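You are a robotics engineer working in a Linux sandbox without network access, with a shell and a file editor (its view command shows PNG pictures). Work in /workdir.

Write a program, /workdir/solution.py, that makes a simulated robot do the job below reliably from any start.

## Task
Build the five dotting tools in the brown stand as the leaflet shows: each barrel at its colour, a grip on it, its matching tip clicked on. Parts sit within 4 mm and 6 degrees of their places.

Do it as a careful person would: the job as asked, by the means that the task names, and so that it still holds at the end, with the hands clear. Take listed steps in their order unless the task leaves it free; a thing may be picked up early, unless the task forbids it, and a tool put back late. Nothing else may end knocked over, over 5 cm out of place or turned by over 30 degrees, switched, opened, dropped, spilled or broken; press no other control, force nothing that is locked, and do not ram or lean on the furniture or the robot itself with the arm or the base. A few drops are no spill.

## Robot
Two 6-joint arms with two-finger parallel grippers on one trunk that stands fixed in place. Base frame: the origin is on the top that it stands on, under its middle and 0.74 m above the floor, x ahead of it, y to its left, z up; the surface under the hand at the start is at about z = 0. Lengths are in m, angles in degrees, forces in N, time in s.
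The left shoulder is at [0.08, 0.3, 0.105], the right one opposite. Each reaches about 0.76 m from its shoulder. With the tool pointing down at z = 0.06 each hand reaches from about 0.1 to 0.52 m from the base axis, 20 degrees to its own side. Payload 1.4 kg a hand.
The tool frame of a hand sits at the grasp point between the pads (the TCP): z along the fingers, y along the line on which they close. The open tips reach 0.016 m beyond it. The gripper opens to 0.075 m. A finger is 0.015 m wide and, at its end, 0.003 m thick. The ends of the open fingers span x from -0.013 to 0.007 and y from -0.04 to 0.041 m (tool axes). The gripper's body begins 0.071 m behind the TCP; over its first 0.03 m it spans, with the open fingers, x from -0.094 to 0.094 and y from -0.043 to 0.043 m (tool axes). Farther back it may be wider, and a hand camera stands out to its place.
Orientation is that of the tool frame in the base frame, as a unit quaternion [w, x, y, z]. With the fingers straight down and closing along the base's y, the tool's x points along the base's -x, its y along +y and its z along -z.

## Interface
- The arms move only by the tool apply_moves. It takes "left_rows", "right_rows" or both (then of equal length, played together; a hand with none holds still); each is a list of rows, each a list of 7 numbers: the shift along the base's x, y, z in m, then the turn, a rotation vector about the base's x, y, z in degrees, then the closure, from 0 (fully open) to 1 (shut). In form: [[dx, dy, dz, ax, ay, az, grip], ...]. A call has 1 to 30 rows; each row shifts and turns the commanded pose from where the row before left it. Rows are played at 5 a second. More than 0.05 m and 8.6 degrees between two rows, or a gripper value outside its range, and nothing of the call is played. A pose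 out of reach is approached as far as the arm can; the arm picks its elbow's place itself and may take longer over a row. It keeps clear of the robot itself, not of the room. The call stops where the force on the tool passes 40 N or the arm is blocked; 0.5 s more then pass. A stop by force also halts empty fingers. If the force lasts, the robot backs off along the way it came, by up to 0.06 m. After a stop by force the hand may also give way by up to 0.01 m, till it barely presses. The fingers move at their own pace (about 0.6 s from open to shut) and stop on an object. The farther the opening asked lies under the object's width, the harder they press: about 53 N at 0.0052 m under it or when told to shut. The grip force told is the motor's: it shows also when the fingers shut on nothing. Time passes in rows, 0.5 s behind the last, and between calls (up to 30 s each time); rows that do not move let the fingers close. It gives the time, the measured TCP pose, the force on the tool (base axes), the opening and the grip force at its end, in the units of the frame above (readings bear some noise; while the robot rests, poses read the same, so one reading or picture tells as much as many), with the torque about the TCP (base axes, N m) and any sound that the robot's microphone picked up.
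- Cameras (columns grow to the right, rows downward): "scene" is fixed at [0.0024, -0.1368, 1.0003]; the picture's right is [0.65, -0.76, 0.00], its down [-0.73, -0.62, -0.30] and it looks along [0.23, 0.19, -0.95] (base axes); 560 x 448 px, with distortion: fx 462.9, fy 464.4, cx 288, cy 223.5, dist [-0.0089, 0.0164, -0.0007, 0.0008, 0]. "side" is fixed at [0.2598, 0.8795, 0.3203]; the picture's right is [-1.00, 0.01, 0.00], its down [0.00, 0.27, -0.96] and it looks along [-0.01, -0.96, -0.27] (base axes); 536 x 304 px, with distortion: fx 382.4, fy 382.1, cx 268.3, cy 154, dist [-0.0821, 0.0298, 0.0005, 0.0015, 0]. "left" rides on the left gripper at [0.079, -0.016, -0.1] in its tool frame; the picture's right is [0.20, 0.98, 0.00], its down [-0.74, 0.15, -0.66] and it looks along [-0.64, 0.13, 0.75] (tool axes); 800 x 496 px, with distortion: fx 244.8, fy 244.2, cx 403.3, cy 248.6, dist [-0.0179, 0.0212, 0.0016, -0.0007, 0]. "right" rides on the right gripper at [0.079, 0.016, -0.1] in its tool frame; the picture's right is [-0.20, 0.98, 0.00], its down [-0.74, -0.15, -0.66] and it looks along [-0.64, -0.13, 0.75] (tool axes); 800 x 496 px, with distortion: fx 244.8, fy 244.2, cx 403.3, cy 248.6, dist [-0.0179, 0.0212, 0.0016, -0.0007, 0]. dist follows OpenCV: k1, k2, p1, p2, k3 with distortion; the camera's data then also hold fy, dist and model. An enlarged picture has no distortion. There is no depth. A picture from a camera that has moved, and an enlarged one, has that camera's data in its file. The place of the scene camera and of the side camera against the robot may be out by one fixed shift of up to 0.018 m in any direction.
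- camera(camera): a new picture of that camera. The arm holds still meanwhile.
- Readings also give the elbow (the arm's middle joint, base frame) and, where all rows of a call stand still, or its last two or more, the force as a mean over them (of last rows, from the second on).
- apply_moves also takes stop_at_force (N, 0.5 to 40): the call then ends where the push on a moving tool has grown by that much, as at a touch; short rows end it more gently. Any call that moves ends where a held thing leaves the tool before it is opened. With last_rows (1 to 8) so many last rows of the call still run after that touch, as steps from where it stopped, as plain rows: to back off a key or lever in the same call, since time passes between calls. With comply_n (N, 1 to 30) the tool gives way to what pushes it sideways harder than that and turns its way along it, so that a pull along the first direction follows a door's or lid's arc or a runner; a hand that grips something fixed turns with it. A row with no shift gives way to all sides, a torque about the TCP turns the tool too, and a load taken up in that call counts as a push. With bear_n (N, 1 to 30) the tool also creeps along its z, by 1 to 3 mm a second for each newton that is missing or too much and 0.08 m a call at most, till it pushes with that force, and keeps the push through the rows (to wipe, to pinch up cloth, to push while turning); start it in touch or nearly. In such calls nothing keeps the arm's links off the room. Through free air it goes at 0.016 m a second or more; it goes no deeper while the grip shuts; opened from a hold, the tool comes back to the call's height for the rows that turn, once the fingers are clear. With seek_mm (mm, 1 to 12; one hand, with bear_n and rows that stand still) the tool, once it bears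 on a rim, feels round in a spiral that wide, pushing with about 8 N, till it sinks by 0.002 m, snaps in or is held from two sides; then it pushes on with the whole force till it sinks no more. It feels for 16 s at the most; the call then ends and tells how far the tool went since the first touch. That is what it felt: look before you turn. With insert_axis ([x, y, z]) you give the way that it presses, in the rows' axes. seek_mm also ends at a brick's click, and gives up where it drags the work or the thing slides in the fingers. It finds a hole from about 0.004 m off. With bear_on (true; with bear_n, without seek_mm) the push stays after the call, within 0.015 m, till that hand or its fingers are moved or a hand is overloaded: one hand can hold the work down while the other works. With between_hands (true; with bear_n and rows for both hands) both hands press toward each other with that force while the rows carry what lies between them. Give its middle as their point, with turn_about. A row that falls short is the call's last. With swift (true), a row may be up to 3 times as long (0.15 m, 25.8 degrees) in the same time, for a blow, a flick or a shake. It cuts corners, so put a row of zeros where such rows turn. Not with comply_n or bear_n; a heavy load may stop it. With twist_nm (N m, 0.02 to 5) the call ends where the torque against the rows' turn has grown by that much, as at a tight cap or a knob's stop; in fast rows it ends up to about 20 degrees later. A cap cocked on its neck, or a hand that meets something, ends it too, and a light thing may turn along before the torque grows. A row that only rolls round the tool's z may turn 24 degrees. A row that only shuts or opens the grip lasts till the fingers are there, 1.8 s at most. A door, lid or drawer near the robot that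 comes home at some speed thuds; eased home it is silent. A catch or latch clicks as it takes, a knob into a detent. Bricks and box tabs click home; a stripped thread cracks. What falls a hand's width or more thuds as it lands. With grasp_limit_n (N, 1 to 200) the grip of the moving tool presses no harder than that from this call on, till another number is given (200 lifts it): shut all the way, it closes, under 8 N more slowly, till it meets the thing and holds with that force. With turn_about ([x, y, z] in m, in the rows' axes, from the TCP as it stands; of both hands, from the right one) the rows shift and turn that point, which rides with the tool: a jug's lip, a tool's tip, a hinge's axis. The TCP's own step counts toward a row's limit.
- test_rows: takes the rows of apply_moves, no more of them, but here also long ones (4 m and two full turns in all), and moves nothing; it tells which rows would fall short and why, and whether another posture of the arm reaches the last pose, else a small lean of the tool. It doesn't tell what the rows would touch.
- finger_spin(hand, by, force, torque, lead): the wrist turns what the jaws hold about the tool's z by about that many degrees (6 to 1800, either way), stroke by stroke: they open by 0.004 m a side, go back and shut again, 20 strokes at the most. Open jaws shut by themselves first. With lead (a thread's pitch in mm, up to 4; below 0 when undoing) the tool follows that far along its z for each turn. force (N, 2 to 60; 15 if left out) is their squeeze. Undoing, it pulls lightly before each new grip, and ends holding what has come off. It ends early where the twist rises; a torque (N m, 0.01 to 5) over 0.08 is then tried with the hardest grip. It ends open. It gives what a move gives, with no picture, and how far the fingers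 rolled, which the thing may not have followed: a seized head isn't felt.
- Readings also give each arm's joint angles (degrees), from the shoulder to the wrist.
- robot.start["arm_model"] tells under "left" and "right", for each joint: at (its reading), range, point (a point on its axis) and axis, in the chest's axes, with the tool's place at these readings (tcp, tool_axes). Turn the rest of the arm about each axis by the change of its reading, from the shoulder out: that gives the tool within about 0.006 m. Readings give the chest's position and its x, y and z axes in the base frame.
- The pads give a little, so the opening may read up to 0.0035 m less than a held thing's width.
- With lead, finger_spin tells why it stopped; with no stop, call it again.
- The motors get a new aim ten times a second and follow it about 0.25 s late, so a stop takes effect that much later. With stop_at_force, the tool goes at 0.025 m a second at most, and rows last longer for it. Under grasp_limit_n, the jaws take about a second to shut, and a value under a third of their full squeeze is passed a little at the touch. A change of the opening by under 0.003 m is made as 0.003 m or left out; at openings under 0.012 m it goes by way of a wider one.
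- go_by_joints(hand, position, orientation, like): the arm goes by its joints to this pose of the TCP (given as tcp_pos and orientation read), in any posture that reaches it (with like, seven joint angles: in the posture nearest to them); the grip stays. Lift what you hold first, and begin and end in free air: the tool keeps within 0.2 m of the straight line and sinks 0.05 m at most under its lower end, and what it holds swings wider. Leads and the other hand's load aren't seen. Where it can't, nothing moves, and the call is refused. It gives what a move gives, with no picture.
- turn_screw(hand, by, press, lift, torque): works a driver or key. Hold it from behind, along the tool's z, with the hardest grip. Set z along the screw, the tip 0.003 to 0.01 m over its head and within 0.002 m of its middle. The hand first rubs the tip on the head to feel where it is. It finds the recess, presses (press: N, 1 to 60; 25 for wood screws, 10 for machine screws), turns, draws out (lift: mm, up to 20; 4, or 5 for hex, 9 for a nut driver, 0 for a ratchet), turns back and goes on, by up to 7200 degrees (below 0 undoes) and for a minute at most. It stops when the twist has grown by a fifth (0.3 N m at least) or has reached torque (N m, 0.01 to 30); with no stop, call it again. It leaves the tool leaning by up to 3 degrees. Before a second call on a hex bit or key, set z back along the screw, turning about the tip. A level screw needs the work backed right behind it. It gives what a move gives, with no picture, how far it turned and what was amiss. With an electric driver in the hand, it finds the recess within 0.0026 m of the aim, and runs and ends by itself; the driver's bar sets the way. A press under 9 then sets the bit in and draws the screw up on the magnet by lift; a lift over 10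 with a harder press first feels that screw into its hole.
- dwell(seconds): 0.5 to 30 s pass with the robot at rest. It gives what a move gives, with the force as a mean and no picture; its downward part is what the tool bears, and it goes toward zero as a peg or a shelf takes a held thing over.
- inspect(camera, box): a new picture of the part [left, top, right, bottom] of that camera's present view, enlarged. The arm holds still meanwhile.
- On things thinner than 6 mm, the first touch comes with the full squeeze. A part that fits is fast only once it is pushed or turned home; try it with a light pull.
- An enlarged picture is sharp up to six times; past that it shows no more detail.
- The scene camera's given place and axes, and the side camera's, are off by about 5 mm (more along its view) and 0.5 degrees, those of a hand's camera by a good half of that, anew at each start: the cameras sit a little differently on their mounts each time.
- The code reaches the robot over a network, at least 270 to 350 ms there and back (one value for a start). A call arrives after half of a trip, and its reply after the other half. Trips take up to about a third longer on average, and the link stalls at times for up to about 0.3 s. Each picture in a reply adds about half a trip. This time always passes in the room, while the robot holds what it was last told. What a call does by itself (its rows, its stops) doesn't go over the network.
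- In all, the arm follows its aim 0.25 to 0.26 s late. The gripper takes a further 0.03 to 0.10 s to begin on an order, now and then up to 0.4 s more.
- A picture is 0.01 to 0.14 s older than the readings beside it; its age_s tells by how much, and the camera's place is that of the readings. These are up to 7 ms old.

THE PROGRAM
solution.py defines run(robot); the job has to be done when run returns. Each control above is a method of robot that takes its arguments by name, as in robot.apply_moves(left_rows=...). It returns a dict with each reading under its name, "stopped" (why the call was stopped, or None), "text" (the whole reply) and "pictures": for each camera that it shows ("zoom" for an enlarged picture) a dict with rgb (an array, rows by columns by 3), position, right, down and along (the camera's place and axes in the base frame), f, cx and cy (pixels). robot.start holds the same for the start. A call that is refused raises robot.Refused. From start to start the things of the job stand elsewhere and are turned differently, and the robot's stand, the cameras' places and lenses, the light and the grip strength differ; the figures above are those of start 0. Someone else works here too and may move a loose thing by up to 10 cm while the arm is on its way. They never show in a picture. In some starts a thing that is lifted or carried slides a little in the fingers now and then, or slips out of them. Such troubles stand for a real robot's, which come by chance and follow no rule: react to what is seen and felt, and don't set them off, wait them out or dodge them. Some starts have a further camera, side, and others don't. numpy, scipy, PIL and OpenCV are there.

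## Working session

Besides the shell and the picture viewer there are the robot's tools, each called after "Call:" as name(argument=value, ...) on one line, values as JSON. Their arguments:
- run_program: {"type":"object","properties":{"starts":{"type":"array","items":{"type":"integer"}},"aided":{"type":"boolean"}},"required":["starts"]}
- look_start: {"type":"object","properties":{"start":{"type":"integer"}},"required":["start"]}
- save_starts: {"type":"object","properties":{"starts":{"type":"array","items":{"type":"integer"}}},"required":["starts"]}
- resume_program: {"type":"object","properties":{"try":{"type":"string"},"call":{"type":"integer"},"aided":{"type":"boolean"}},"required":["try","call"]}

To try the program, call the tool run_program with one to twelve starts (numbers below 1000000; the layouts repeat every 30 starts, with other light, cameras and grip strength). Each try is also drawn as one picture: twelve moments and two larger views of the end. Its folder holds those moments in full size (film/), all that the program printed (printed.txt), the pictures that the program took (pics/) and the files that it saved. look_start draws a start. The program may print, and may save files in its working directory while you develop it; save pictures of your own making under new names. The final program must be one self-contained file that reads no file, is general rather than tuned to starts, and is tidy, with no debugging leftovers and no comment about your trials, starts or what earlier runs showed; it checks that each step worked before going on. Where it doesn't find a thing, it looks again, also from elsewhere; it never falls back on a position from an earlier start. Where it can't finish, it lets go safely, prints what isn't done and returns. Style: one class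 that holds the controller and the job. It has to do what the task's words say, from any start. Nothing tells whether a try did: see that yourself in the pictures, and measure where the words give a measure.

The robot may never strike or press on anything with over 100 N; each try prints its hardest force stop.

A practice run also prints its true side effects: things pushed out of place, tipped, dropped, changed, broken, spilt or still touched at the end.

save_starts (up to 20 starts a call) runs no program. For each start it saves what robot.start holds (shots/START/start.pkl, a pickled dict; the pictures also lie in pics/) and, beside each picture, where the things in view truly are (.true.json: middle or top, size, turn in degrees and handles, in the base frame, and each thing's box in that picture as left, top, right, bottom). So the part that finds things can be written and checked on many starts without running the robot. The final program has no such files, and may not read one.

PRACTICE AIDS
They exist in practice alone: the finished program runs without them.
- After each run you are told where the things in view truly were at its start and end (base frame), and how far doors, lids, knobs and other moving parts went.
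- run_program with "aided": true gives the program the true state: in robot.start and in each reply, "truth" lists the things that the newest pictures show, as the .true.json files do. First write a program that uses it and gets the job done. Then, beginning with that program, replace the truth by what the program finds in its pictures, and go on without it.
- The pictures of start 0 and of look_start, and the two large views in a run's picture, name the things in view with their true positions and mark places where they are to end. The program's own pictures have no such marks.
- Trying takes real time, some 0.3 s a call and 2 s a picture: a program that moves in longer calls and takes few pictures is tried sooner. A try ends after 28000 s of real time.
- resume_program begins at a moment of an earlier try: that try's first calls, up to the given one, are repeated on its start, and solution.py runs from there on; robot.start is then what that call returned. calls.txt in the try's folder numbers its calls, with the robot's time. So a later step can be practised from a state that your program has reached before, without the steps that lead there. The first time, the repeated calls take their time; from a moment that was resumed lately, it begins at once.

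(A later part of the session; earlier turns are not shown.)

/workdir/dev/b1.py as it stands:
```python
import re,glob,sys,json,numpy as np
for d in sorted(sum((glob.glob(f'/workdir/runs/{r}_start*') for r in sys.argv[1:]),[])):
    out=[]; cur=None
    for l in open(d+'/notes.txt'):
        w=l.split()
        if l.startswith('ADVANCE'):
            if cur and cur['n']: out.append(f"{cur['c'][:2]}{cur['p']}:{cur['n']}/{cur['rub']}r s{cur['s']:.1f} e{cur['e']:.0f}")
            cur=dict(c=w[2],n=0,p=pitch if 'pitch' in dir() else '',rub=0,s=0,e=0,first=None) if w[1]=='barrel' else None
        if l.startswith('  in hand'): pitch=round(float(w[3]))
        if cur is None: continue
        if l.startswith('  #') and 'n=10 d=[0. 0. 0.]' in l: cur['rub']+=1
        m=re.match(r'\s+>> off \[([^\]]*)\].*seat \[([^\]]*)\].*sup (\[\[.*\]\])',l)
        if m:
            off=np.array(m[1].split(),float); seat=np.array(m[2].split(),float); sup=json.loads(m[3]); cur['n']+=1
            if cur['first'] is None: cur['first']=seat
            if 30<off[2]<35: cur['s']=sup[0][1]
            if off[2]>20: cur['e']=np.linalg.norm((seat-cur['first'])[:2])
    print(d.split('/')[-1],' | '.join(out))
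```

Call:
run_program(starts=[83,89,46,47,30,31,32,33,34,35,36,37])

```text
start 83: the program ran to its end; ended at 939 s after 619 calls; force stops 0; side effects: none; picture: runs/028_start83/film.png
truly, at the start (base frame, m): red tool barrel middle [0.269, 0.373, 0.024], turned 90.0 degrees; white ribbed grip middle [0.346, -0.057, 0.024], turned 59.0 degrees; yellow tool barrel middle [0.269, 0.457, 0.024], turned 90.0 degrees; white ribbed grip middle [0.298, -0.113, 0.024], turned -90.0 degrees; green tool barrel middle [0.269, 0.289, 0.024], turned 90.0 degrees; white ribbed grip middle [0.298, -0.155, 0.024], turned -90.0 degrees; blue tool barrel middle [0.269, 0.415, 0.024], turned 90.0 degrees; white ribbed grip middle [0.298, -0.197, 0.024], turned -90.0 degrees; purple tool barrel middle [0.269, 0.331, 0.024], turned 90.0 degrees; white ribbed grip middle [0.291, -0.29, 0.024], turned -16.0 degrees; red ball tip middle [0.154, -0.184, 0.014], turned 138.0 degrees; yellow ball tip middle [0.194, -0.05, 0.014], turned -163.0 degrees; green ball tip middle [0.178, -0.252, 0.014], turned 41.0 degrees; blue ball tip middle [0.233, -0.113, 0.029], turned -90.0 degrees; purple ball tip middle [0.172, -0.13, 0.015], turned 160.0 degrees; tool work board middle [0.298, 0.109, 0.012], turned -90.0 degrees
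truly, at the end (base frame, m): red tool barrel middle [0.265, 0.2, 0.075], turned 69.0 degrees; white ribbed grip middle [0.265, 0.154, 0.108], turned 90.0 degrees; yellow tool barrel middle [0.265, 0.154, 0.075], turned 49.0 degrees; white ribbed grip middle [0.265, 0.2, 0.108], turned -70.0 degrees; green tool barrel middle [0.265, 0.108, 0.075], turned 49.0 degrees; white ribbed grip middle [0.265, 0.016, 0.108], turned -49.0 degrees; blue tool barrel middle [0.265, 0.062, 0.075], turned 41.0 degrees; white ribbed grip middle [0.265, 0.108, 0.108], turned -50.0 degrees; purple tool barrel middle [0.265, 0.016, 0.075], turned 40.0 degrees; white ribbed grip middle [0.265, 0.062, 0.108], turned 43.0 degrees; red ball tip middle [0.265, 0.2, 0.142], turned -152.0 degrees; yellow ball tip middle [0.265, 0.154, 0.142], turned 161.0 degrees; green ball tip middle [0.265, 0.108, 0.143], turned -133.0 degrees; blue ball tip middle [0.265, 0.062, 0.143], turned -50.0 degrees; purple ball tip middle [0.264, 0.016, 0.144], turned -135.0 degrees; brown tool stand middle [0.259, 0.108, 0.029], turned -90.0 degrees

start 89: the program ran to its end; ended at 937 s after 628 calls; force stops 0; side effects: none; picture: runs/028_start89/film.png
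truly, at the start (base frame, m): red tool barrel middle [0.269, 0.323, 0.024], turned 90.0 degrees; white ribbed grip middle [0.324, -0.018, 0.024], turned 129.0 degrees; yellow tool barrel middle [0.269, 0.407, 0.024], turned 90.0 degrees; white ribbed grip middle [0.298, -0.163, 0.024], turned -90.0 degrees; green tool barrel middle [0.269, 0.239, 0.024], turned 90.0 degrees; white ribbed grip middle [0.308, -0.218, 0.024], turned -31.0 degrees; blue tool barrel middle [0.269, 0.365, 0.024], turned 90.0 degrees; white ribbed grip middle [0.298, -0.247, 0.024], turned -90.0 degrees; purple tool barrel middle [0.269, 0.281, 0.024], turned 90.0 degrees; white ribbed grip middle [0.352, -0.264, 0.024], turned -150.0 degrees; red ball tip middle [0.233, -0.247, 0.028], turned -90.0 degrees; yellow ball tip middle [0.186, -0.077, 0.014], turned 178.0 degrees; green ball tip middle [0.239, -0.308, 0.014], turned -119.0 degrees; blue ball tip middle [0.233, -0.163, 0.029], turned -90.0 degrees; purple ball tip middle [0.19, -0.19, 0.015], turned 97.0 degrees; tool work board middle [0.298, 0.059, 0.012], turned -90.0 degrees
truly, at the end (base frame, m): red tool barrel middle [0.265, 0.151, 0.075], turned 59.0 degrees; white ribbed grip middle [0.264, -0.033, 0.108], turned 88.0 degrees; yellow tool barrel middle [0.265, 0.105, 0.075], turned 50.0 degrees; white ribbed grip middle [0.264, 0.013, 0.108], turned -75.0 degrees; green tool barrel middle [0.265, 0.059, 0.075], turned 40.0 degrees; white ribbed grip middle [0.264, 0.059, 0.108], turned 17.0 degrees; blue tool barrel middle [0.264, 0.013, 0.075], turned 39.0 degrees; white ribbed grip middle [0.265, 0.105, 0.108], turned -39.0 degrees; purple tool barrel middle [0.264, -0.033, 0.075], turned 28.0 degrees; white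 ribbed grip middle [0.265, 0.151, 0.108], turned -93.0 degrees; red ball tip middle [0.265, 0.151, 0.142], turned -1.0 degrees; yellow ball tip middle [0.265, 0.105, 0.142], turned -141.0 degrees; green ball tip middle [0.264, 0.06, 0.143], turned -110.0 degrees; blue ball tip middle [0.264, 0.014, 0.143], turned -31.0 degrees; purple ball tip middle [0.264, -0.033, 0.143], turned -142.0 degrees; brown tool stand middle [0.259, 0.059, 0.029], turned -90.0 degrees

start 46: the program ran to its end; ended at 1012 s after 665 calls; force stops 0; side effects: none; picture: runs/028_start46/film.png
truly, at the start (base frame, m): red tool barrel middle [0.319, 0.273, 0.024], turned 90.0 degrees; white ribbed grip middle [0.348, -0.171, 0.024], turned -90.0 degrees; yellow tool barrel middle [0.319, 0.357, 0.024], turned 90.0 degrees; white ribbed grip middle [0.348, -0.213, 0.024], turned -90.0 degrees; green tool barrel middle [0.319, 0.189, 0.024], turned 90.0 degrees; white ribbed grip middle [0.348, -0.255, 0.024], turned -90.0 degrees; blue tool barrel middle [0.319, 0.315, 0.024], turned 90.0 degrees; white ribbed grip middle [0.384, -0.307, 0.024], turned -162.0 degrees; purple tool barrel middle [0.319, 0.231, 0.024], turned 90.0 degrees; white ribbed grip middle [0.348, -0.339, 0.024], turned -90.0 degrees; red ball tip middle [0.246, -0.29, 0.014], turned -156.0 degrees; yellow ball tip middle [0.296, -0.171, 0.014], turned 96.0 degrees; green ball tip middle [0.208, -0.338, 0.014], turned 84.0 degrees; blue ball tip middle [0.25, -0.213, 0.014], turned 73.0 degrees; purple ball tip middle [0.226, -0.251, 0.015], turned -70.0 degrees; tool work board middle [0.348, 0.009, 0.012], turned -90.0 degrees
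truly, at the end (base frame, m): red tool barrel middle [0.314, 0.101, 0.075], turned 70.0 degrees; white ribbed grip middle [0.314, -0.083, 0.108], turned -80.0 degrees; yellow tool barrel middle [0.314, 0.056, 0.075], turned 52.0 degrees; white ribbed grip middle [0.314, 0.101, 0.108], turned -49.0 degrees; green tool barrel middle [0.314, 0.009, 0.075], turned 33.0 degrees; white ribbed grip middle [0.314, -0.036, 0.108], turned -53.0 degrees; blue tool barrel middle [0.314, -0.037, 0.075], turned 40.0 degrees; white ribbed grip middle [0.314, 0.055, 0.108], turned -112.0 degrees; purple tool barrel middle [0.314, -0.083, 0.075], turned 32.0 degrees; white ribbed grip middle [0.315, 0.009, 0.108], turned -35.0 degrees; red ball tip middle [0.314, 0.102, 0.143], turned -117.0 degrees; yellow ball tip middle [0.314, 0.056, 0.142], turned -151.0 degrees; green ball tip middle [0.314, 0.01, 0.142], turned -139.0 degrees; blue ball tip middle [0.314, -0.036, 0.143], turned -154.0 degrees; purple ball tip middle [0.314, -0.083, 0.144], turned -123.0 degrees; brown tool stand middle [0.308, 0.009, 0.029], turned -90.0 degrees

start 47: the program ran to its end; ended at 1084 s after 679 calls; force stops 0; side effects: none; picture: runs/028_start47/film.png
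truly, at the start (base frame, m): red tool barrel middle [0.269, 0.323, 0.024], turned 90.0 degrees; white ribbed grip middle [0.276, -0.095, 0.024], turned 51.0 degrees; yellow tool barrel middle [0.269, 0.407, 0.024], turned 90.0 degrees; white ribbed grip middle [0.321, -0.176, 0.024], turned 118.0 degrees; green tool barrel middle [0.269, 0.239, 0.024], turned 90.0 degrees; white ribbed grip middle [0.368, -0.225, 0.024], turned -22.0 degrees; blue tool barrel middle [0.269, 0.365, 0.024], turned 90.0 degrees; white ribbed grip middle [0.298, -0.247, 0.024], turned -90.0 degrees; purple tool barrel middle [0.269, 0.281, 0.024], turned 90.0 degrees; white ribbed grip middle [0.366, -0.3, 0.024], turned -146.0 degrees; red ball tip middle [0.192, -0.25, 0.014], turned 116.0 degrees; yellow ball tip middle [0.233, -0.121, 0.028], turned -90.0 degrees; green ball tip middle [0.23, -0.321, 0.014], turned 163.0 degrees; blue ball tip middle [0.191, -0.148, 0.014], turned 48.0 degrees; purple ball tip middle [0.198, -0.218, 0.015], turned 140.0 degrees; tool work board middle [0.298, 0.059, 0.012], turned -90.0 degrees
truly, at the end (base frame, m): red tool barrel middle [0.265, 0.15, 0.075], turned 50.0 degrees; white ribbed grip middle [0.265, -0.033, 0.108], turned 63.0 degrees; yellow tool barrel middle [0.265, 0.104, 0.075], turned 50.0 degrees; white ribbed grip middle [0.265, 0.15, 0.108], turned 166.0 degrees; green tool barrel middle [0.265, 0.058, 0.075], turned 40.0 degrees; white ribbed grip middle [0.265, 0.013, 0.108], turned 27.0 degrees; blue tool barrel middle [0.265, 0.013, 0.075], turned 29.0 degrees; white ribbed grip middle [0.265, 0.104, 0.108], turned -43.0 degrees; purple tool barrel middle [0.265, -0.033, 0.075], turned 30.0 degrees; white ribbed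 grip middle [0.266, 0.058, 0.108], turned -84.0 degrees; red ball tip middle [0.265, 0.15, 0.142], turned -157.0 degrees; yellow ball tip middle [0.265, 0.104, 0.142], turned -50.0 degrees; green ball tip middle [0.265, 0.059, 0.143], turned 85.0 degrees; blue ball tip middle [0.265, 0.013, 0.143], turned -151.0 degrees; purple ball tip middle [0.264, -0.033, 0.143], turned -159.0 degrees; brown tool stand middle [0.259, 0.058, 0.029], turned -90.0 degrees

start 30: the program ran to its end; ended at 968 s after 607 calls; force stops 0; side effects: none; picture: runs/028_start30/film.png
truly, at the start (base frame, m): red tool barrel middle [0.319, 0.323, 0.024], turned 90.0 degrees; white ribbed grip middle [0.376, -0.131, 0.024], turned -54.0 degrees; yellow tool barrel middle [0.319, 0.407, 0.024], turned 90.0 degrees; white ribbed grip middle [0.348, -0.163, 0.024], turned -90.0 degrees; green tool barrel middle [0.319, 0.239, 0.024], turned 90.0 degrees; white ribbed grip middle [0.368, -0.214, 0.024], turned 72.0 degrees; blue tool barrel middle [0.319, 0.365, 0.024], turned 90.0 degrees; white ribbed grip middle [0.348, -0.247, 0.024], turned -90.0 degrees; purple tool barrel middle [0.319, 0.281, 0.024], turned 90.0 degrees; white ribbed grip middle [0.37, -0.358, 0.007], turned 13.0 degrees; red ball tip middle [0.234, -0.264, 0.014], turned -106.0 degrees; yellow ball tip middle [0.222, -0.13, 0.014], turned -55.0 degrees; green ball tip middle [0.235, -0.33, 0.014], turned 75.0 degrees; blue ball tip middle [0.185, -0.137, 0.005], turned 147.0 degrees; purple ball tip middle [0.232, -0.186, 0.015], turned -85.0 degrees; tool work board middle [0.348, 0.059, 0.012], turned -90.0 degrees
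truly, at the end (base frame, m): red tool barrel middle [0.314, 0.151, 0.075], turned 90.0 degrees; white ribbed grip middle [0.315, 0.104, 0.108], turned -23.0 degrees; yellow tool barrel middle [0.315, 0.105, 0.075], turned 79.0 degrees; white ribbed grip middle [0.314, 0.059, 0.108], turned -57.0 degrees; green tool barrel middle [0.314, 0.059, 0.075], turned 50.0 degrees; white ribbed grip middle [0.314, 0.013, 0.108], turned 100.0 degrees; blue tool barrel middle [0.314, 0.013, 0.075], turned 39.0 degrees; white ribbed grip middle [0.314, 0.151, 0.108], turned -38.0 degrees; purple tool barrel middle [0.313, -0.034, 0.075], turned 40.0 degrees; white ribbed grip middle [0.313, -0.033, 0.108], turned 156.0 degrees; red ball tip middle [0.314, 0.151, 0.143], turned -99.0 degrees; yellow ball tip middle [0.315, 0.105, 0.142], turned -116.0 degrees; green ball tip middle [0.313, 0.059, 0.143], turned -140.0 degrees; blue ball tip middle [0.313, 0.013, 0.143], turned 160.0 degrees; purple ball tip middle [0.313, -0.034, 0.143], turned -116.0 degrees; brown tool stand middle [0.308, 0.059, 0.029], turned -90.0 degrees

start 31: the program ran to its end; ended at 1050 s after 659 calls; force stops 0; side effects: none; picture: runs/028_start31/film.png
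truly, at the start (base frame, m): red tool barrel middle [0.319, 0.373, 0.024], turned 90.0 degrees; white ribbed grip middle [0.375, -0.078, 0.024], turned -154.0 degrees; yellow tool barrel middle [0.319, 0.457, 0.024], turned 90.0 degrees; white ribbed grip middle [0.354, -0.137, 0.024], turned 81.0 degrees; green tool barrel middle [0.319, 0.289, 0.024], turned 90.0 degrees; white ribbed grip middle [0.409, -0.177, 0.024], turned 150.0 degrees; blue tool barrel middle [0.319, 0.415, 0.024], turned 90.0 degrees; white ribbed grip middle [0.348, -0.197, 0.024], turned -90.0 degrees; purple tool barrel middle [0.319, 0.331, 0.024], turned 90.0 degrees; white ribbed grip middle [0.367, -0.244, 0.024], turned 59.0 degrees; red ball tip middle [0.283, -0.197, 0.028], turned -90.0 degrees; yellow ball tip middle [0.247, -0.05, 0.014], turned -64.0 degrees; green ball tip middle [0.25, -0.235, 0.014], turned 111.0 degrees; blue ball tip middle [0.283, -0.113, 0.029], turned -90.0 degrees; purple ball tip middle [0.235, -0.16, 0.015], turned 104.0 degrees; tool work board middle [0.348, 0.109, 0.012], turned -90.0 degrees
truly, at the end (base frame, m): red tool barrel middle [0.314, 0.202, 0.075], turned 29.0 degrees; white ribbed grip middle [0.313, 0.11, 0.108], turned -134.0 degrees; yellow tool barrel middle [0.313, 0.156, 0.075], turned 102.0 degrees; white ribbed grip middle [0.314, 0.201, 0.108], turned 110.0 degrees; green tool barrel middle [0.314, 0.11, 0.075], turned 80.0 degrees; white ribbed grip middle [0.314, 0.156, 0.108], turned 179.0 degrees; blue tool barrel middle [0.313, 0.064, 0.075], turned 29.0 degrees; white ribbed grip middle [0.313, 0.018, 0.108], turned -178.0 degrees; purple tool barrel middle [0.313, 0.018, 0.075], turned 39.0 degrees; white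 ribbed grip middle [0.313, 0.064, 0.108], turned 103.0 degrees; red ball tip middle [0.313, 0.202, 0.142], turned -80.0 degrees; yellow ball tip middle [0.313, 0.156, 0.142], turned -127.0 degrees; green ball tip middle [0.313, 0.11, 0.143], turned -131.0 degrees; blue ball tip middle [0.313, 0.063, 0.143], turned -71.0 degrees; purple ball tip middle [0.313, 0.018, 0.143], turned -140.0 degrees; brown tool stand middle [0.308, 0.11, 0.029], turned -90.0 degrees

start 32: the program ran to its end; ended at 1005 s after 663 calls; force stops 0; side effects: none; picture: runs/028_start32/film.png
truly, at the start (base frame, m): red tool barrel middle [0.319, 0.373, 0.024], turned 90.0 degrees; white ribbed grip middle [0.387, -0.098, 0.024], turned -114.0 degrees; yellow tool barrel middle [0.319, 0.457, 0.024], turned 90.0 degrees; white ribbed grip middle [0.348, -0.113, 0.024], turned -90.0 degrees; green tool barrel middle [0.319, 0.289, 0.024], turned 90.0 degrees; white ribbed grip middle [0.332, -0.169, 0.024], turned -166.0 degrees; blue tool barrel middle [0.319, 0.415, 0.024], turned 90.0 degrees; white ribbed grip middle [0.348, -0.197, 0.024], turned -90.0 degrees; purple tool barrel middle [0.319, 0.331, 0.024], turned 90.0 degrees; white ribbed grip middle [0.352, -0.321, 0.007], turned 6.0 degrees; red ball tip middle [0.283, -0.197, 0.028], turned -90.0 degrees; yellow ball tip middle [0.223, -0.033, 0.014], turned -18.0 degrees; green ball tip middle [0.187, -0.261, 0.009], turned 59.0 degrees; blue ball tip middle [0.247, -0.129, 0.014], turned 1.0 degrees; purple ball tip middle [0.23, -0.17, 0.015], turned -14.0 degrees; tool work board middle [0.348, 0.109, 0.012], turned -90.0 degrees
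truly, at the end (base frame, m): red tool barrel middle [0.316, 0.201, 0.075], turned 110.0 degrees; white ribbed grip middle [0.316, 0.109, 0.108], turned -84.0 degrees; yellow tool barrel middle [0.316, 0.155, 0.075], turned 101.0 degrees; white ribbed grip middle [0.316, 0.063, 0.108], turned -70.0 degrees; green tool barrel middle [0.316, 0.109, 0.075], turned 70.0 degrees; white ribbed grip middle [0.316, 0.155, 0.108], turned -136.0 degrees; blue tool barrel middle [0.315, 0.063, 0.075], turned 68.0 degrees; white ribbed grip middle [0.316, 0.201, 0.108], turned -50.0 degrees; purple tool barrel middle [0.316, 0.017, 0.075], turned 41.0 degrees; white ribbed grip middle [0.316, 0.017, 0.108], turned -154.0 degrees; red ball tip middle [0.315, 0.201, 0.142], turned -80.0 degrees; yellow ball tip middle [0.315, 0.155, 0.142], turned -104.0 degrees; green ball tip middle [0.315, 0.109, 0.143], turned 107.0 degrees; blue ball tip middle [0.315, 0.063, 0.143], turned -128.0 degrees; purple ball tip middle [0.315, 0.018, 0.143], turned -119.0 degrees; brown tool stand middle [0.31, 0.109, 0.029], turned -90.0 degrees

start 33: the program ran to its end; ended at 955 s after 599 calls; force stops 0; side effects: none; picture: runs/028_start33/film.png
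truly, at the start (base frame, m): red tool barrel middle [0.319, 0.273, 0.024], turned 90.0 degrees; white ribbed grip middle [0.372, -0.182, 0.024], turned -95.0 degrees; yellow tool barrel middle [0.319, 0.357, 0.024], turned 90.0 degrees; white ribbed grip middle [0.348, -0.213, 0.024], turned -90.0 degrees; green tool barrel middle [0.319, 0.189, 0.024], turned 90.0 degrees; white ribbed grip middle [0.381, -0.259, 0.024], turned -81.0 degrees; blue tool barrel middle [0.319, 0.315, 0.024], turned 90.0 degrees; white ribbed grip middle [0.348, -0.297, 0.024], turned -90.0 degrees; purple tool barrel middle [0.319, 0.231, 0.024], turned 90.0 degrees; white ribbed grip middle [0.334, -0.33, 0.024], turned -70.0 degrees; red ball tip middle [0.221, -0.317, 0.014], turned -97.0 degrees; yellow ball tip middle [0.279, -0.186, 0.014], turned -95.0 degrees; green ball tip middle [0.26, -0.37, 0.014], turned -19.0 degrees; blue ball tip middle [0.283, -0.213, 0.029], turned -90.0 degrees; purple ball tip middle [0.176, -0.269, 0.005], turned 37.0 degrees; tool work board middle [0.348, 0.009, 0.012], turned -90.0 degrees
truly, at the end (base frame, m): red tool barrel middle [0.314, 0.102, 0.075], turned 40.0 degrees; white ribbed grip middle [0.314, -0.037, 0.108], turned -81.0 degrees; yellow tool barrel middle [0.314, 0.055, 0.075], turned 41.0 degrees; white ribbed grip middle [0.314, 0.055, 0.108], turned -57.0 degrees; green tool barrel middle [0.314, 0.01, 0.075], turned 40.0 degrees; white ribbed grip middle [0.314, 0.01, 0.108], turned -42.0 degrees; blue tool barrel middle [0.313, -0.037, 0.075], turned 40.0 degrees; white ribbed grip middle [0.314, 0.102, 0.108], turned -28.0 degrees; purple tool barrel middle [0.314, -0.082, 0.075], turned 29.0 degrees; white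 ribbed grip middle [0.314, -0.082, 0.108], turned -26.0 degrees; red ball tip middle [0.314, 0.102, 0.142], turned -95.0 degrees; yellow ball tip middle [0.314, 0.055, 0.142], turned -121.0 degrees; green ball tip middle [0.314, 0.01, 0.143], turned -130.0 degrees; blue ball tip middle [0.313, -0.037, 0.143], turned -30.0 degrees; purple ball tip middle [0.313, -0.082, 0.143], turned 15.0 degrees; brown tool stand middle [0.308, 0.009, 0.029], turned -90.0 degrees

start 34: the program ran to its end; ended at 960 s after 635 calls; force stops 0; side effects: none; picture: runs/028_start34/film.png
truly, at the start (base frame, m): red tool barrel middle [0.319, 0.373, 0.024], turned 90.0 degrees; white ribbed grip middle [0.348, -0.071, 0.024], turned -90.0 degrees; yellow tool barrel middle [0.319, 0.457, 0.024], turned 90.0 degrees; white ribbed grip middle [0.348, -0.113, 0.024], turned -90.0 degrees; green tool barrel middle [0.319, 0.289, 0.024], turned 90.0 degrees; white ribbed grip middle [0.416, -0.172, 0.024], turned 140.0 degrees; blue tool barrel middle [0.319, 0.415, 0.024], turned 90.0 degrees; white ribbed grip middle [0.348, -0.197, 0.024], turned -90.0 degrees; purple tool barrel middle [0.319, 0.331, 0.024], turned 90.0 degrees; white ribbed grip middle [0.348, -0.285, 0.024], turned -99.0 degrees; red ball tip middle [0.297, -0.185, 0.014], turned 147.0 degrees; yellow ball tip middle [0.268, -0.052, 0.014], turned 96.0 degrees; green ball tip middle [0.21, -0.271, 0.014], turned -157.0 degrees; blue ball tip middle [0.283, -0.113, 0.029], turned -90.0 degrees; purple ball tip middle [0.299, -0.156, 0.015], turned 90.0 degrees; tool work board middle [0.348, 0.109, 0.012], turned -90.0 degrees
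truly, at the end (base frame, m): red tool barrel middle [0.313, 0.201, 0.075], turned 110.0 degrees; white ribbed grip middle [0.313, 0.109, 0.108], turned -73.0 degrees; yellow tool barrel middle [0.313, 0.155, 0.075], turned 100.0 degrees; white ribbed grip middle [0.313, 0.201, 0.108], turned -65.0 degrees; green tool barrel middle [0.313, 0.109, 0.075], turned 90.0 degrees; white ribbed grip middle [0.313, 0.156, 0.108], turned -180.0 degrees; blue tool barrel middle [0.313, 0.063, 0.075], turned 70.0 degrees; white ribbed grip middle [0.313, 0.063, 0.108], turned -60.0 degrees; purple tool barrel middle [0.314, 0.018, 0.075], turned 49.0 degrees; white ribbed grip middle [0.313, 0.017, 0.108], turned -59.0 degrees; red ball tip middle [0.312, 0.202, 0.142], turned -164.0 degrees; yellow ball tip middle [0.312, 0.156, 0.143], turned -165.0 degrees; green ball tip middle [0.313, 0.11, 0.143], turned -128.0 degrees; blue ball tip middle [0.313, 0.064, 0.143], turned -80.0 degrees; purple ball tip middle [0.313, 0.018, 0.143], turned -117.0 degrees; brown tool stand middle [0.307, 0.109, 0.029], turned -90.0 degrees

start 35: the program ran to its end; ended at 943 s after 625 calls; force stops 0; side effects: none; picture: runs/028_start35/film.png
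truly, at the start (base frame, m): red tool barrel middle [0.269, 0.323, 0.024], turned 90.0 degrees; white ribbed grip middle [0.323, -0.042, 0.024], turned -150.0 degrees; yellow tool barrel middle [0.269, 0.407, 0.024], turned 90.0 degrees; white ribbed grip middle [0.298, -0.163, 0.024], turned -90.0 degrees; green tool barrel middle [0.269, 0.239, 0.024], turned 90.0 degrees; white ribbed grip middle [0.353, -0.186, 0.024], turned 10.0 degrees; blue tool barrel middle [0.269, 0.365, 0.024], turned 90.0 degrees; white ribbed grip middle [0.298, -0.247, 0.024], turned -90.0 degrees; purple tool barrel middle [0.269, 0.281, 0.024], turned 90.0 degrees; white ribbed grip middle [0.34, -0.303, 0.024], turned -88.0 degrees; red ball tip middle [0.17, -0.231, 0.014], turned 173.0 degrees; yellow ball tip middle [0.14, -0.105, 0.009], turned -36.0 degrees; green ball tip middle [0.252, -0.299, 0.014], turned -4.0 degrees; blue ball tip middle [0.233, -0.163, 0.029], turned -90.0 degrees; purple ball tip middle [0.233, -0.205, 0.029], turned -90.0 degrees; tool work board middle [0.298, 0.059, 0.012], turned -90.0 degrees
truly, at the end (base frame, m): red tool barrel middle [0.264, 0.15, 0.075], turned 50.0 degrees; white ribbed grip middle [0.265, -0.034, 0.108], turned 166.0 degrees; yellow tool barrel middle [0.264, 0.104, 0.075], turned 40.0 degrees; white ribbed grip middle [0.265, 0.104, 0.108], turned -21.0 degrees; green tool barrel middle [0.265, 0.058, 0.075], turned 40.0 degrees; white ribbed grip middle [0.265, 0.058, 0.108], turned 41.0 degrees; blue tool barrel middle [0.265, 0.012, 0.075], turned 30.0 degrees; white ribbed grip middle [0.265, 0.012, 0.108], turned -41.0 degrees; purple tool barrel middle [0.265, -0.034, 0.075], turned 31.0 degrees; white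 ribbed grip middle [0.264, 0.15, 0.108], turned -16.0 degrees; red ball tip middle [0.264, 0.15, 0.142], turned -176.0 degrees; yellow ball tip middle [0.264, 0.104, 0.142], turned 24.0 degrees; green ball tip middle [0.265, 0.058, 0.142], turned -130.0 degrees; blue ball tip middle [0.264, 0.012, 0.143], turned -40.0 degrees; purple ball tip middle [0.265, -0.034, 0.143], turned -90.0 degrees; brown tool stand middle [0.259, 0.058, 0.029], turned -90.0 degrees

start 36: the program ran to its end; ended at 927 s after 645 calls; force stops 0; side effects: none; picture: runs/028_start36/film.png
truly, at the start (base frame, m): red tool barrel middle [0.319, 0.223, 0.024], turned 90.0 degrees; white ribbed grip middle [0.385, -0.225, 0.024], turned 44.0 degrees; yellow tool barrel middle [0.319, 0.307, 0.024], turned 90.0 degrees; white ribbed grip middle [0.357, -0.27, 0.024], turned 16.0 degrees; green tool barrel middle [0.319, 0.139, 0.024], turned 90.0 degrees; white ribbed grip middle [0.348, -0.305, 0.024], turned -90.0 degrees; blue tool barrel middle [0.319, 0.265, 0.024], turned 90.0 degrees; white ribbed grip middle [0.348, -0.347, 0.024], turned -90.0 degrees; purple tool barrel middle [0.319, 0.181, 0.024], turned 90.0 degrees; white ribbed grip middle [0.375, -0.394, 0.024], turned -63.0 degrees; red ball tip middle [0.189, -0.386, 0.009], turned -122.0 degrees; yellow ball tip middle [0.249, -0.219, 0.014], turned -152.0 degrees; green ball tip middle [0.244, -0.45, 0.009], turned -134.0 degrees; blue ball tip middle [0.229, -0.248, 0.014], turned -104.0 degrees; purple ball tip middle [0.218, -0.295, 0.015], turned -89.0 degrees; brown tool stand middle [0.308, -0.041, 0.029], turned -90.0 degrees
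truly, at the end (base frame, m): red tool barrel middle [0.314, 0.052, 0.075], turned 51.0 degrees; white ribbed grip middle [0.314, 0.006, 0.108], turned 87.0 degrees; yellow tool barrel middle [0.314, 0.006, 0.075], turned 40.0 degrees; white ribbed grip middle [0.314, -0.132, 0.108], turned 46.0 degrees; green tool barrel middle [0.314, -0.04, 0.075], turned 39.0 degrees; white ribbed grip middle [0.314, 0.052, 0.108], turned -27.0 degrees; blue tool barrel middle [0.313, -0.086, 0.075], turned 30.0 degrees; white ribbed grip middle [0.313, -0.086, 0.108], turned -38.0 degrees; purple tool barrel middle [0.314, -0.132, 0.075], turned 29.0 degrees; white ribbed grip middle [0.314, -0.04, 0.108], turned -4.0 degrees; red ball tip middle [0.314, 0.052, 0.142], turned 6.0 degrees; yellow ball tip middle [0.314, 0.006, 0.142], turned 164.0 degrees; green ball tip middle [0.314, -0.041, 0.143], turned 162.0 degrees; blue ball tip middle [0.313, -0.086, 0.143], turned -130.0 degrees; purple ball tip middle [0.313, -0.132, 0.143], turned -140.0 degrees; brown tool stand middle [0.308, -0.04, 0.029], turned -90.0 degrees

start 37: the program ran to its end; ended at 941 s after 637 calls; force stops 0; side effects: none; picture: runs/028_start37/film.png
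truly, at the start (base frame, m): red tool barrel middle [0.319, 0.273, 0.024], turned 90.0 degrees; white ribbed grip middle [0.39, -0.137, 0.024], turned -52.0 degrees; yellow tool barrel middle [0.319, 0.357, 0.024], turned 90.0 degrees; white ribbed grip middle [0.348, -0.213, 0.024], turned -90.0 degrees; green tool barrel middle [0.319, 0.189, 0.024], turned 90.0 degrees; white ribbed grip middle [0.391, -0.239, 0.024], turned 30.0 degrees; blue tool barrel middle [0.319, 0.315, 0.024], turned 90.0 degrees; white ribbed grip middle [0.36, -0.308, 0.024], turned 65.0 degrees; purple tool barrel middle [0.319, 0.231, 0.024], turned 90.0 degrees; white ribbed grip middle [0.412, -0.326, 0.024], turned 89.0 degrees; red ball tip middle [0.222, -0.305, 0.014], turned -177.0 degrees; yellow ball tip middle [0.22, -0.163, 0.014], turned -15.0 degrees; green ball tip middle [0.253, -0.416, 0.005], turned -59.0 degrees; blue ball tip middle [0.235, -0.218, 0.014], turned -60.0 degrees; purple ball tip middle [0.285, -0.277, 0.015], turned 41.0 degrees; tool work board middle [0.348, 0.009, 0.012], turned -90.0 degrees
truly, at the end (base frame, m): red tool barrel middle [0.314, 0.101, 0.075], turned 70.0 degrees; white ribbed grip middle [0.314, 0.009, 0.108], turned -36.0 degrees; yellow tool barrel middle [0.314, 0.056, 0.075], turned 50.0 degrees; white ribbed grip middle [0.314, 0.101, 0.108], turned -40.0 degrees; green tool barrel middle [0.314, 0.01, 0.075], turned 39.0 degrees; white ribbed grip middle [0.314, -0.083, 0.108], turned 52.0 degrees; blue tool barrel middle [0.314, -0.037, 0.075], turned 41.0 degrees; white ribbed grip middle [0.314, 0.055, 0.108], turned 117.0 degrees; purple tool barrel middle [0.314, -0.083, 0.075], turned 29.0 degrees; white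 ribbed grip middle [0.314, -0.037, 0.108], turned 129.0 degrees; red ball tip middle [0.314, 0.102, 0.142], turned -150.0 degrees; yellow ball tip middle [0.314, 0.056, 0.142], turned -118.0 degrees; green ball tip middle [0.314, 0.01, 0.143], turned 70.0 degrees; blue ball tip middle [0.314, -0.037, 0.143], turned -130.0 degrees; purple ball tip middle [0.313, -0.082, 0.143], turned -157.0 degrees; brown tool stand middle [0.308, 0.009, 0.029], turned -90.0 degrees
```

```bash
cd /workdir; for d in runs/028_start*; do echo "$d: $(cat $d/printed.txt | head -5 | tr '\n' '|') $(grep -h 'SETBACK\|DOUBTED\|REPLAN\|STAGED\|TIGHT\|Traceback\|stopped in\|NOTE' $d/notes.txt | cut -c1-130 | sed 's/\[[^]]*\]//g' | tr '\n' '|')"; grep -h '^END' $d/notes.txt | grep -o 'cpu [0-9]*\|..t:[-0-9.]*' | paste -sd' '; done; python3 dev/b1.py 028; grep -ho "'heard': '[^']*'" runs/028_start*/notes.txt | sort | uniq -c
```

```text
runs/028_start30:  
cpu 130 ret:-0.9 yet:-1.6 grt:-0.5 blt:0.4 put:-1.5
runs/028_start31:    #213 t=358.4 r n=15 d= w= g=1.00  p  dr  F [0.2, -0.4, -1.|SETBACK 213 the white grip slipped out of the fingers|  #300 t=503.9 r n=14 d= w= g=1.00  p  dr  F [-1.4, -1.5,|SETBACK 300 the white grip slipped out of the fingers|
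cpu 140 ret:-0.8 yet:-1.2 grt:-0.6 blt:-0.3 put:-0.6
runs/028_start32:  
cpu 140 ret:-0.5 yet:-1.1 grt:-1.0 blt:-0.3 put:0.0
runs/028_start33:  TAKE right yellow tip   cost 0.15 grasp pitch 90 STAGED|
cpu 122 ret:-1.1 yet:-1.4 grt:-1.1 blt:-1.5 put:-1.7
runs/028_start34:  TAKE right red tip   cost 0.54 grasp pitch 90 STAGED|TAKE right yellow tip   cost 0.66 grasp pitch 103 STAGED|TAKE right green tip   cost 1.26 grasp pitch 118 STAGED|
cpu 131 ret:-1.1 yet:-0.3 grt:-1.2 blt:0.4 put:-0.3
runs/028_start35:  
cpu 144 ret:-1.5 yet:-0.8 grt:-1.1 blt:-1.2 put:-2.2
runs/028_start36:    REPLAN|TAKE right yellow tip   cost 0.05 grasp pitch 90 STAGED|TAKE right green tip   cost 0.06 grasp pitch 90 STAGED|
cpu 132 ret:-1.1 yet:-1.9 grt:-0.4 blt:-1.2 put:-1.3
runs/028_start37:  TAKE right red tip   cost 0.52 grasp pitch 103 STAGED|TAKE right green tip   cost 0.16 grasp pitch 90 STAGED|
cpu 131 ret:-1.6 yet:-1.6 grt:-1.1 blt:-0.4 put:-0.8
runs/028_start46:  TAKE right red tip   cost 0.04 grasp pitch 90 STAGED|TAKE right red tip   cost 0.76 grasp pitch 103 STAGED|TAKE right yellow tip   cost 1.3 grasp pitch 118 STAGED|TAKE right green tip   cost 3.99 grasp pitch 103 STAGED TIGHT 0.0 19|
cpu 149 ret:-0.9 yet:-0.9 grt:-1.2 blt:-1.4 put:-0.4
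runs/028_start47:  TAKE right green tip   cost 0.02 grasp pitch 90 STAGED|  #485 t=764.1 r n=22 d= w= g=1.00  p  dr  F [-1.0,|SETBACK 485 the green tip slipped out of the fingers|TAKE right green tip   cost 6.05 grasp pitch 103 STAGED TIGHT -0.98 44|  #620 t=988.5 r n=4 d= w= g=1.00  p  dr  F |SETBACK 620 the purple tip slipped out of the fingers|
cpu 146 ret:-1.2 yet:-1.6 grt:-1.1 blt:-1.9 put:-0.4
runs/028_start83:    REPLAN|
cpu 137 ret:-1.2 yet:-1.2 grt:-0.8 blt:-0.6 put:0.6
runs/028_start89:  
cpu 140 ret:-1.2 yet:-1.0 grt:-0.8 blt:0.8 put:-1.6
028_start30 pu85:5/1r s0.9 e1 | bl84:5/1r s0.9 e1 | gr78:6/1r s1.0 e1 | ye84:6/1r s0.9 e1 | re78:5/0r s1.0 e1
028_start31 pu84:5/1r s1.0 e1 | bl85:6/1r s1.0 e1 | gr84:6/1r s0.9 e1 | ye84:6/0r s0.9 e1 | re85:4/0r s1.0 e1
028_start32 pu85:6/0r s1.0 e1 | bl84:7/2r s0.9 e1 | gr78:6/1r s1.0 e1 | ye84:6/0r s1.0 e1 | re84:5/1r s1.0 e2
028_start33 pu85:7/1r s1.0 e1 | bl85:4/0r s1.0 e0 | gr84:4/0r s1.0 e0 | ye77:4/0r s0.9 e1 | re77:6/1r s0.9 e2
028_start34 pu85:4/0r s1.0 e1 | bl84:4/0r s1.0 e1 | gr84:4/0r s0.8 e1 | ye84:5/1r s0.9 e0 | re84:5/0r s0.9 e2
028_start35 pu73:4/0r s0.9 e1 | bl73:6/0r s1.0 e2 | gr68:6/1r s1.0 e1 | ye68:6/0r s1.0 e1 | re68:6/0r s0.9 e1
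028_start36 pu85:4/0r s1.0 e2 | bl84:6/0r s1.0 e3 | gr85:7/1r s1.0 e2 | ye84:5/1r s0.9 e2 | re78:7/1r s0.9 e5
028_start37 pu85:6/1r s0.9 e2 | bl85:4/0r s1.0 e1 | gr85:4/0r s1.0 e1 | ye78:6/1r s0.4 e2 | re78:7/1r s1.0 e4
028_start46 pu78:6/1r s0.9 e2 | bl78:6/1r s0.9 e1 | gr78:5/0r s0.9 e2 | ye77:5/0r s0.9 e2 | re78:4/0r s1.0 e0
028_start47 pu73:5/1r s0.9 e1 | bl73:5/0r s1.0 e1 | gr69:5/0r s1.0 e1 | ye68:5/1r s1.0 e1 | re68:5/0r s1.0 e1
028_start83 pu78:6/1r s1.0 e2 | bl73:5/1r s1.0 e1 | gr73:5/0r s1.0 e2 | ye72:6/1r s1.0 e2 | re73:5/0r s1.0 e4
028_start89 pu78:5/1r s0.9 e1 | bl78:6/1r s1.0 e1 | gr73:6/1r s1.0 e1 | ye72:6/1r s0.9 e0 | re73:5/0r s0.9 e1
     60 'heard': 'snap'
      2 'heard': 'thud'
```

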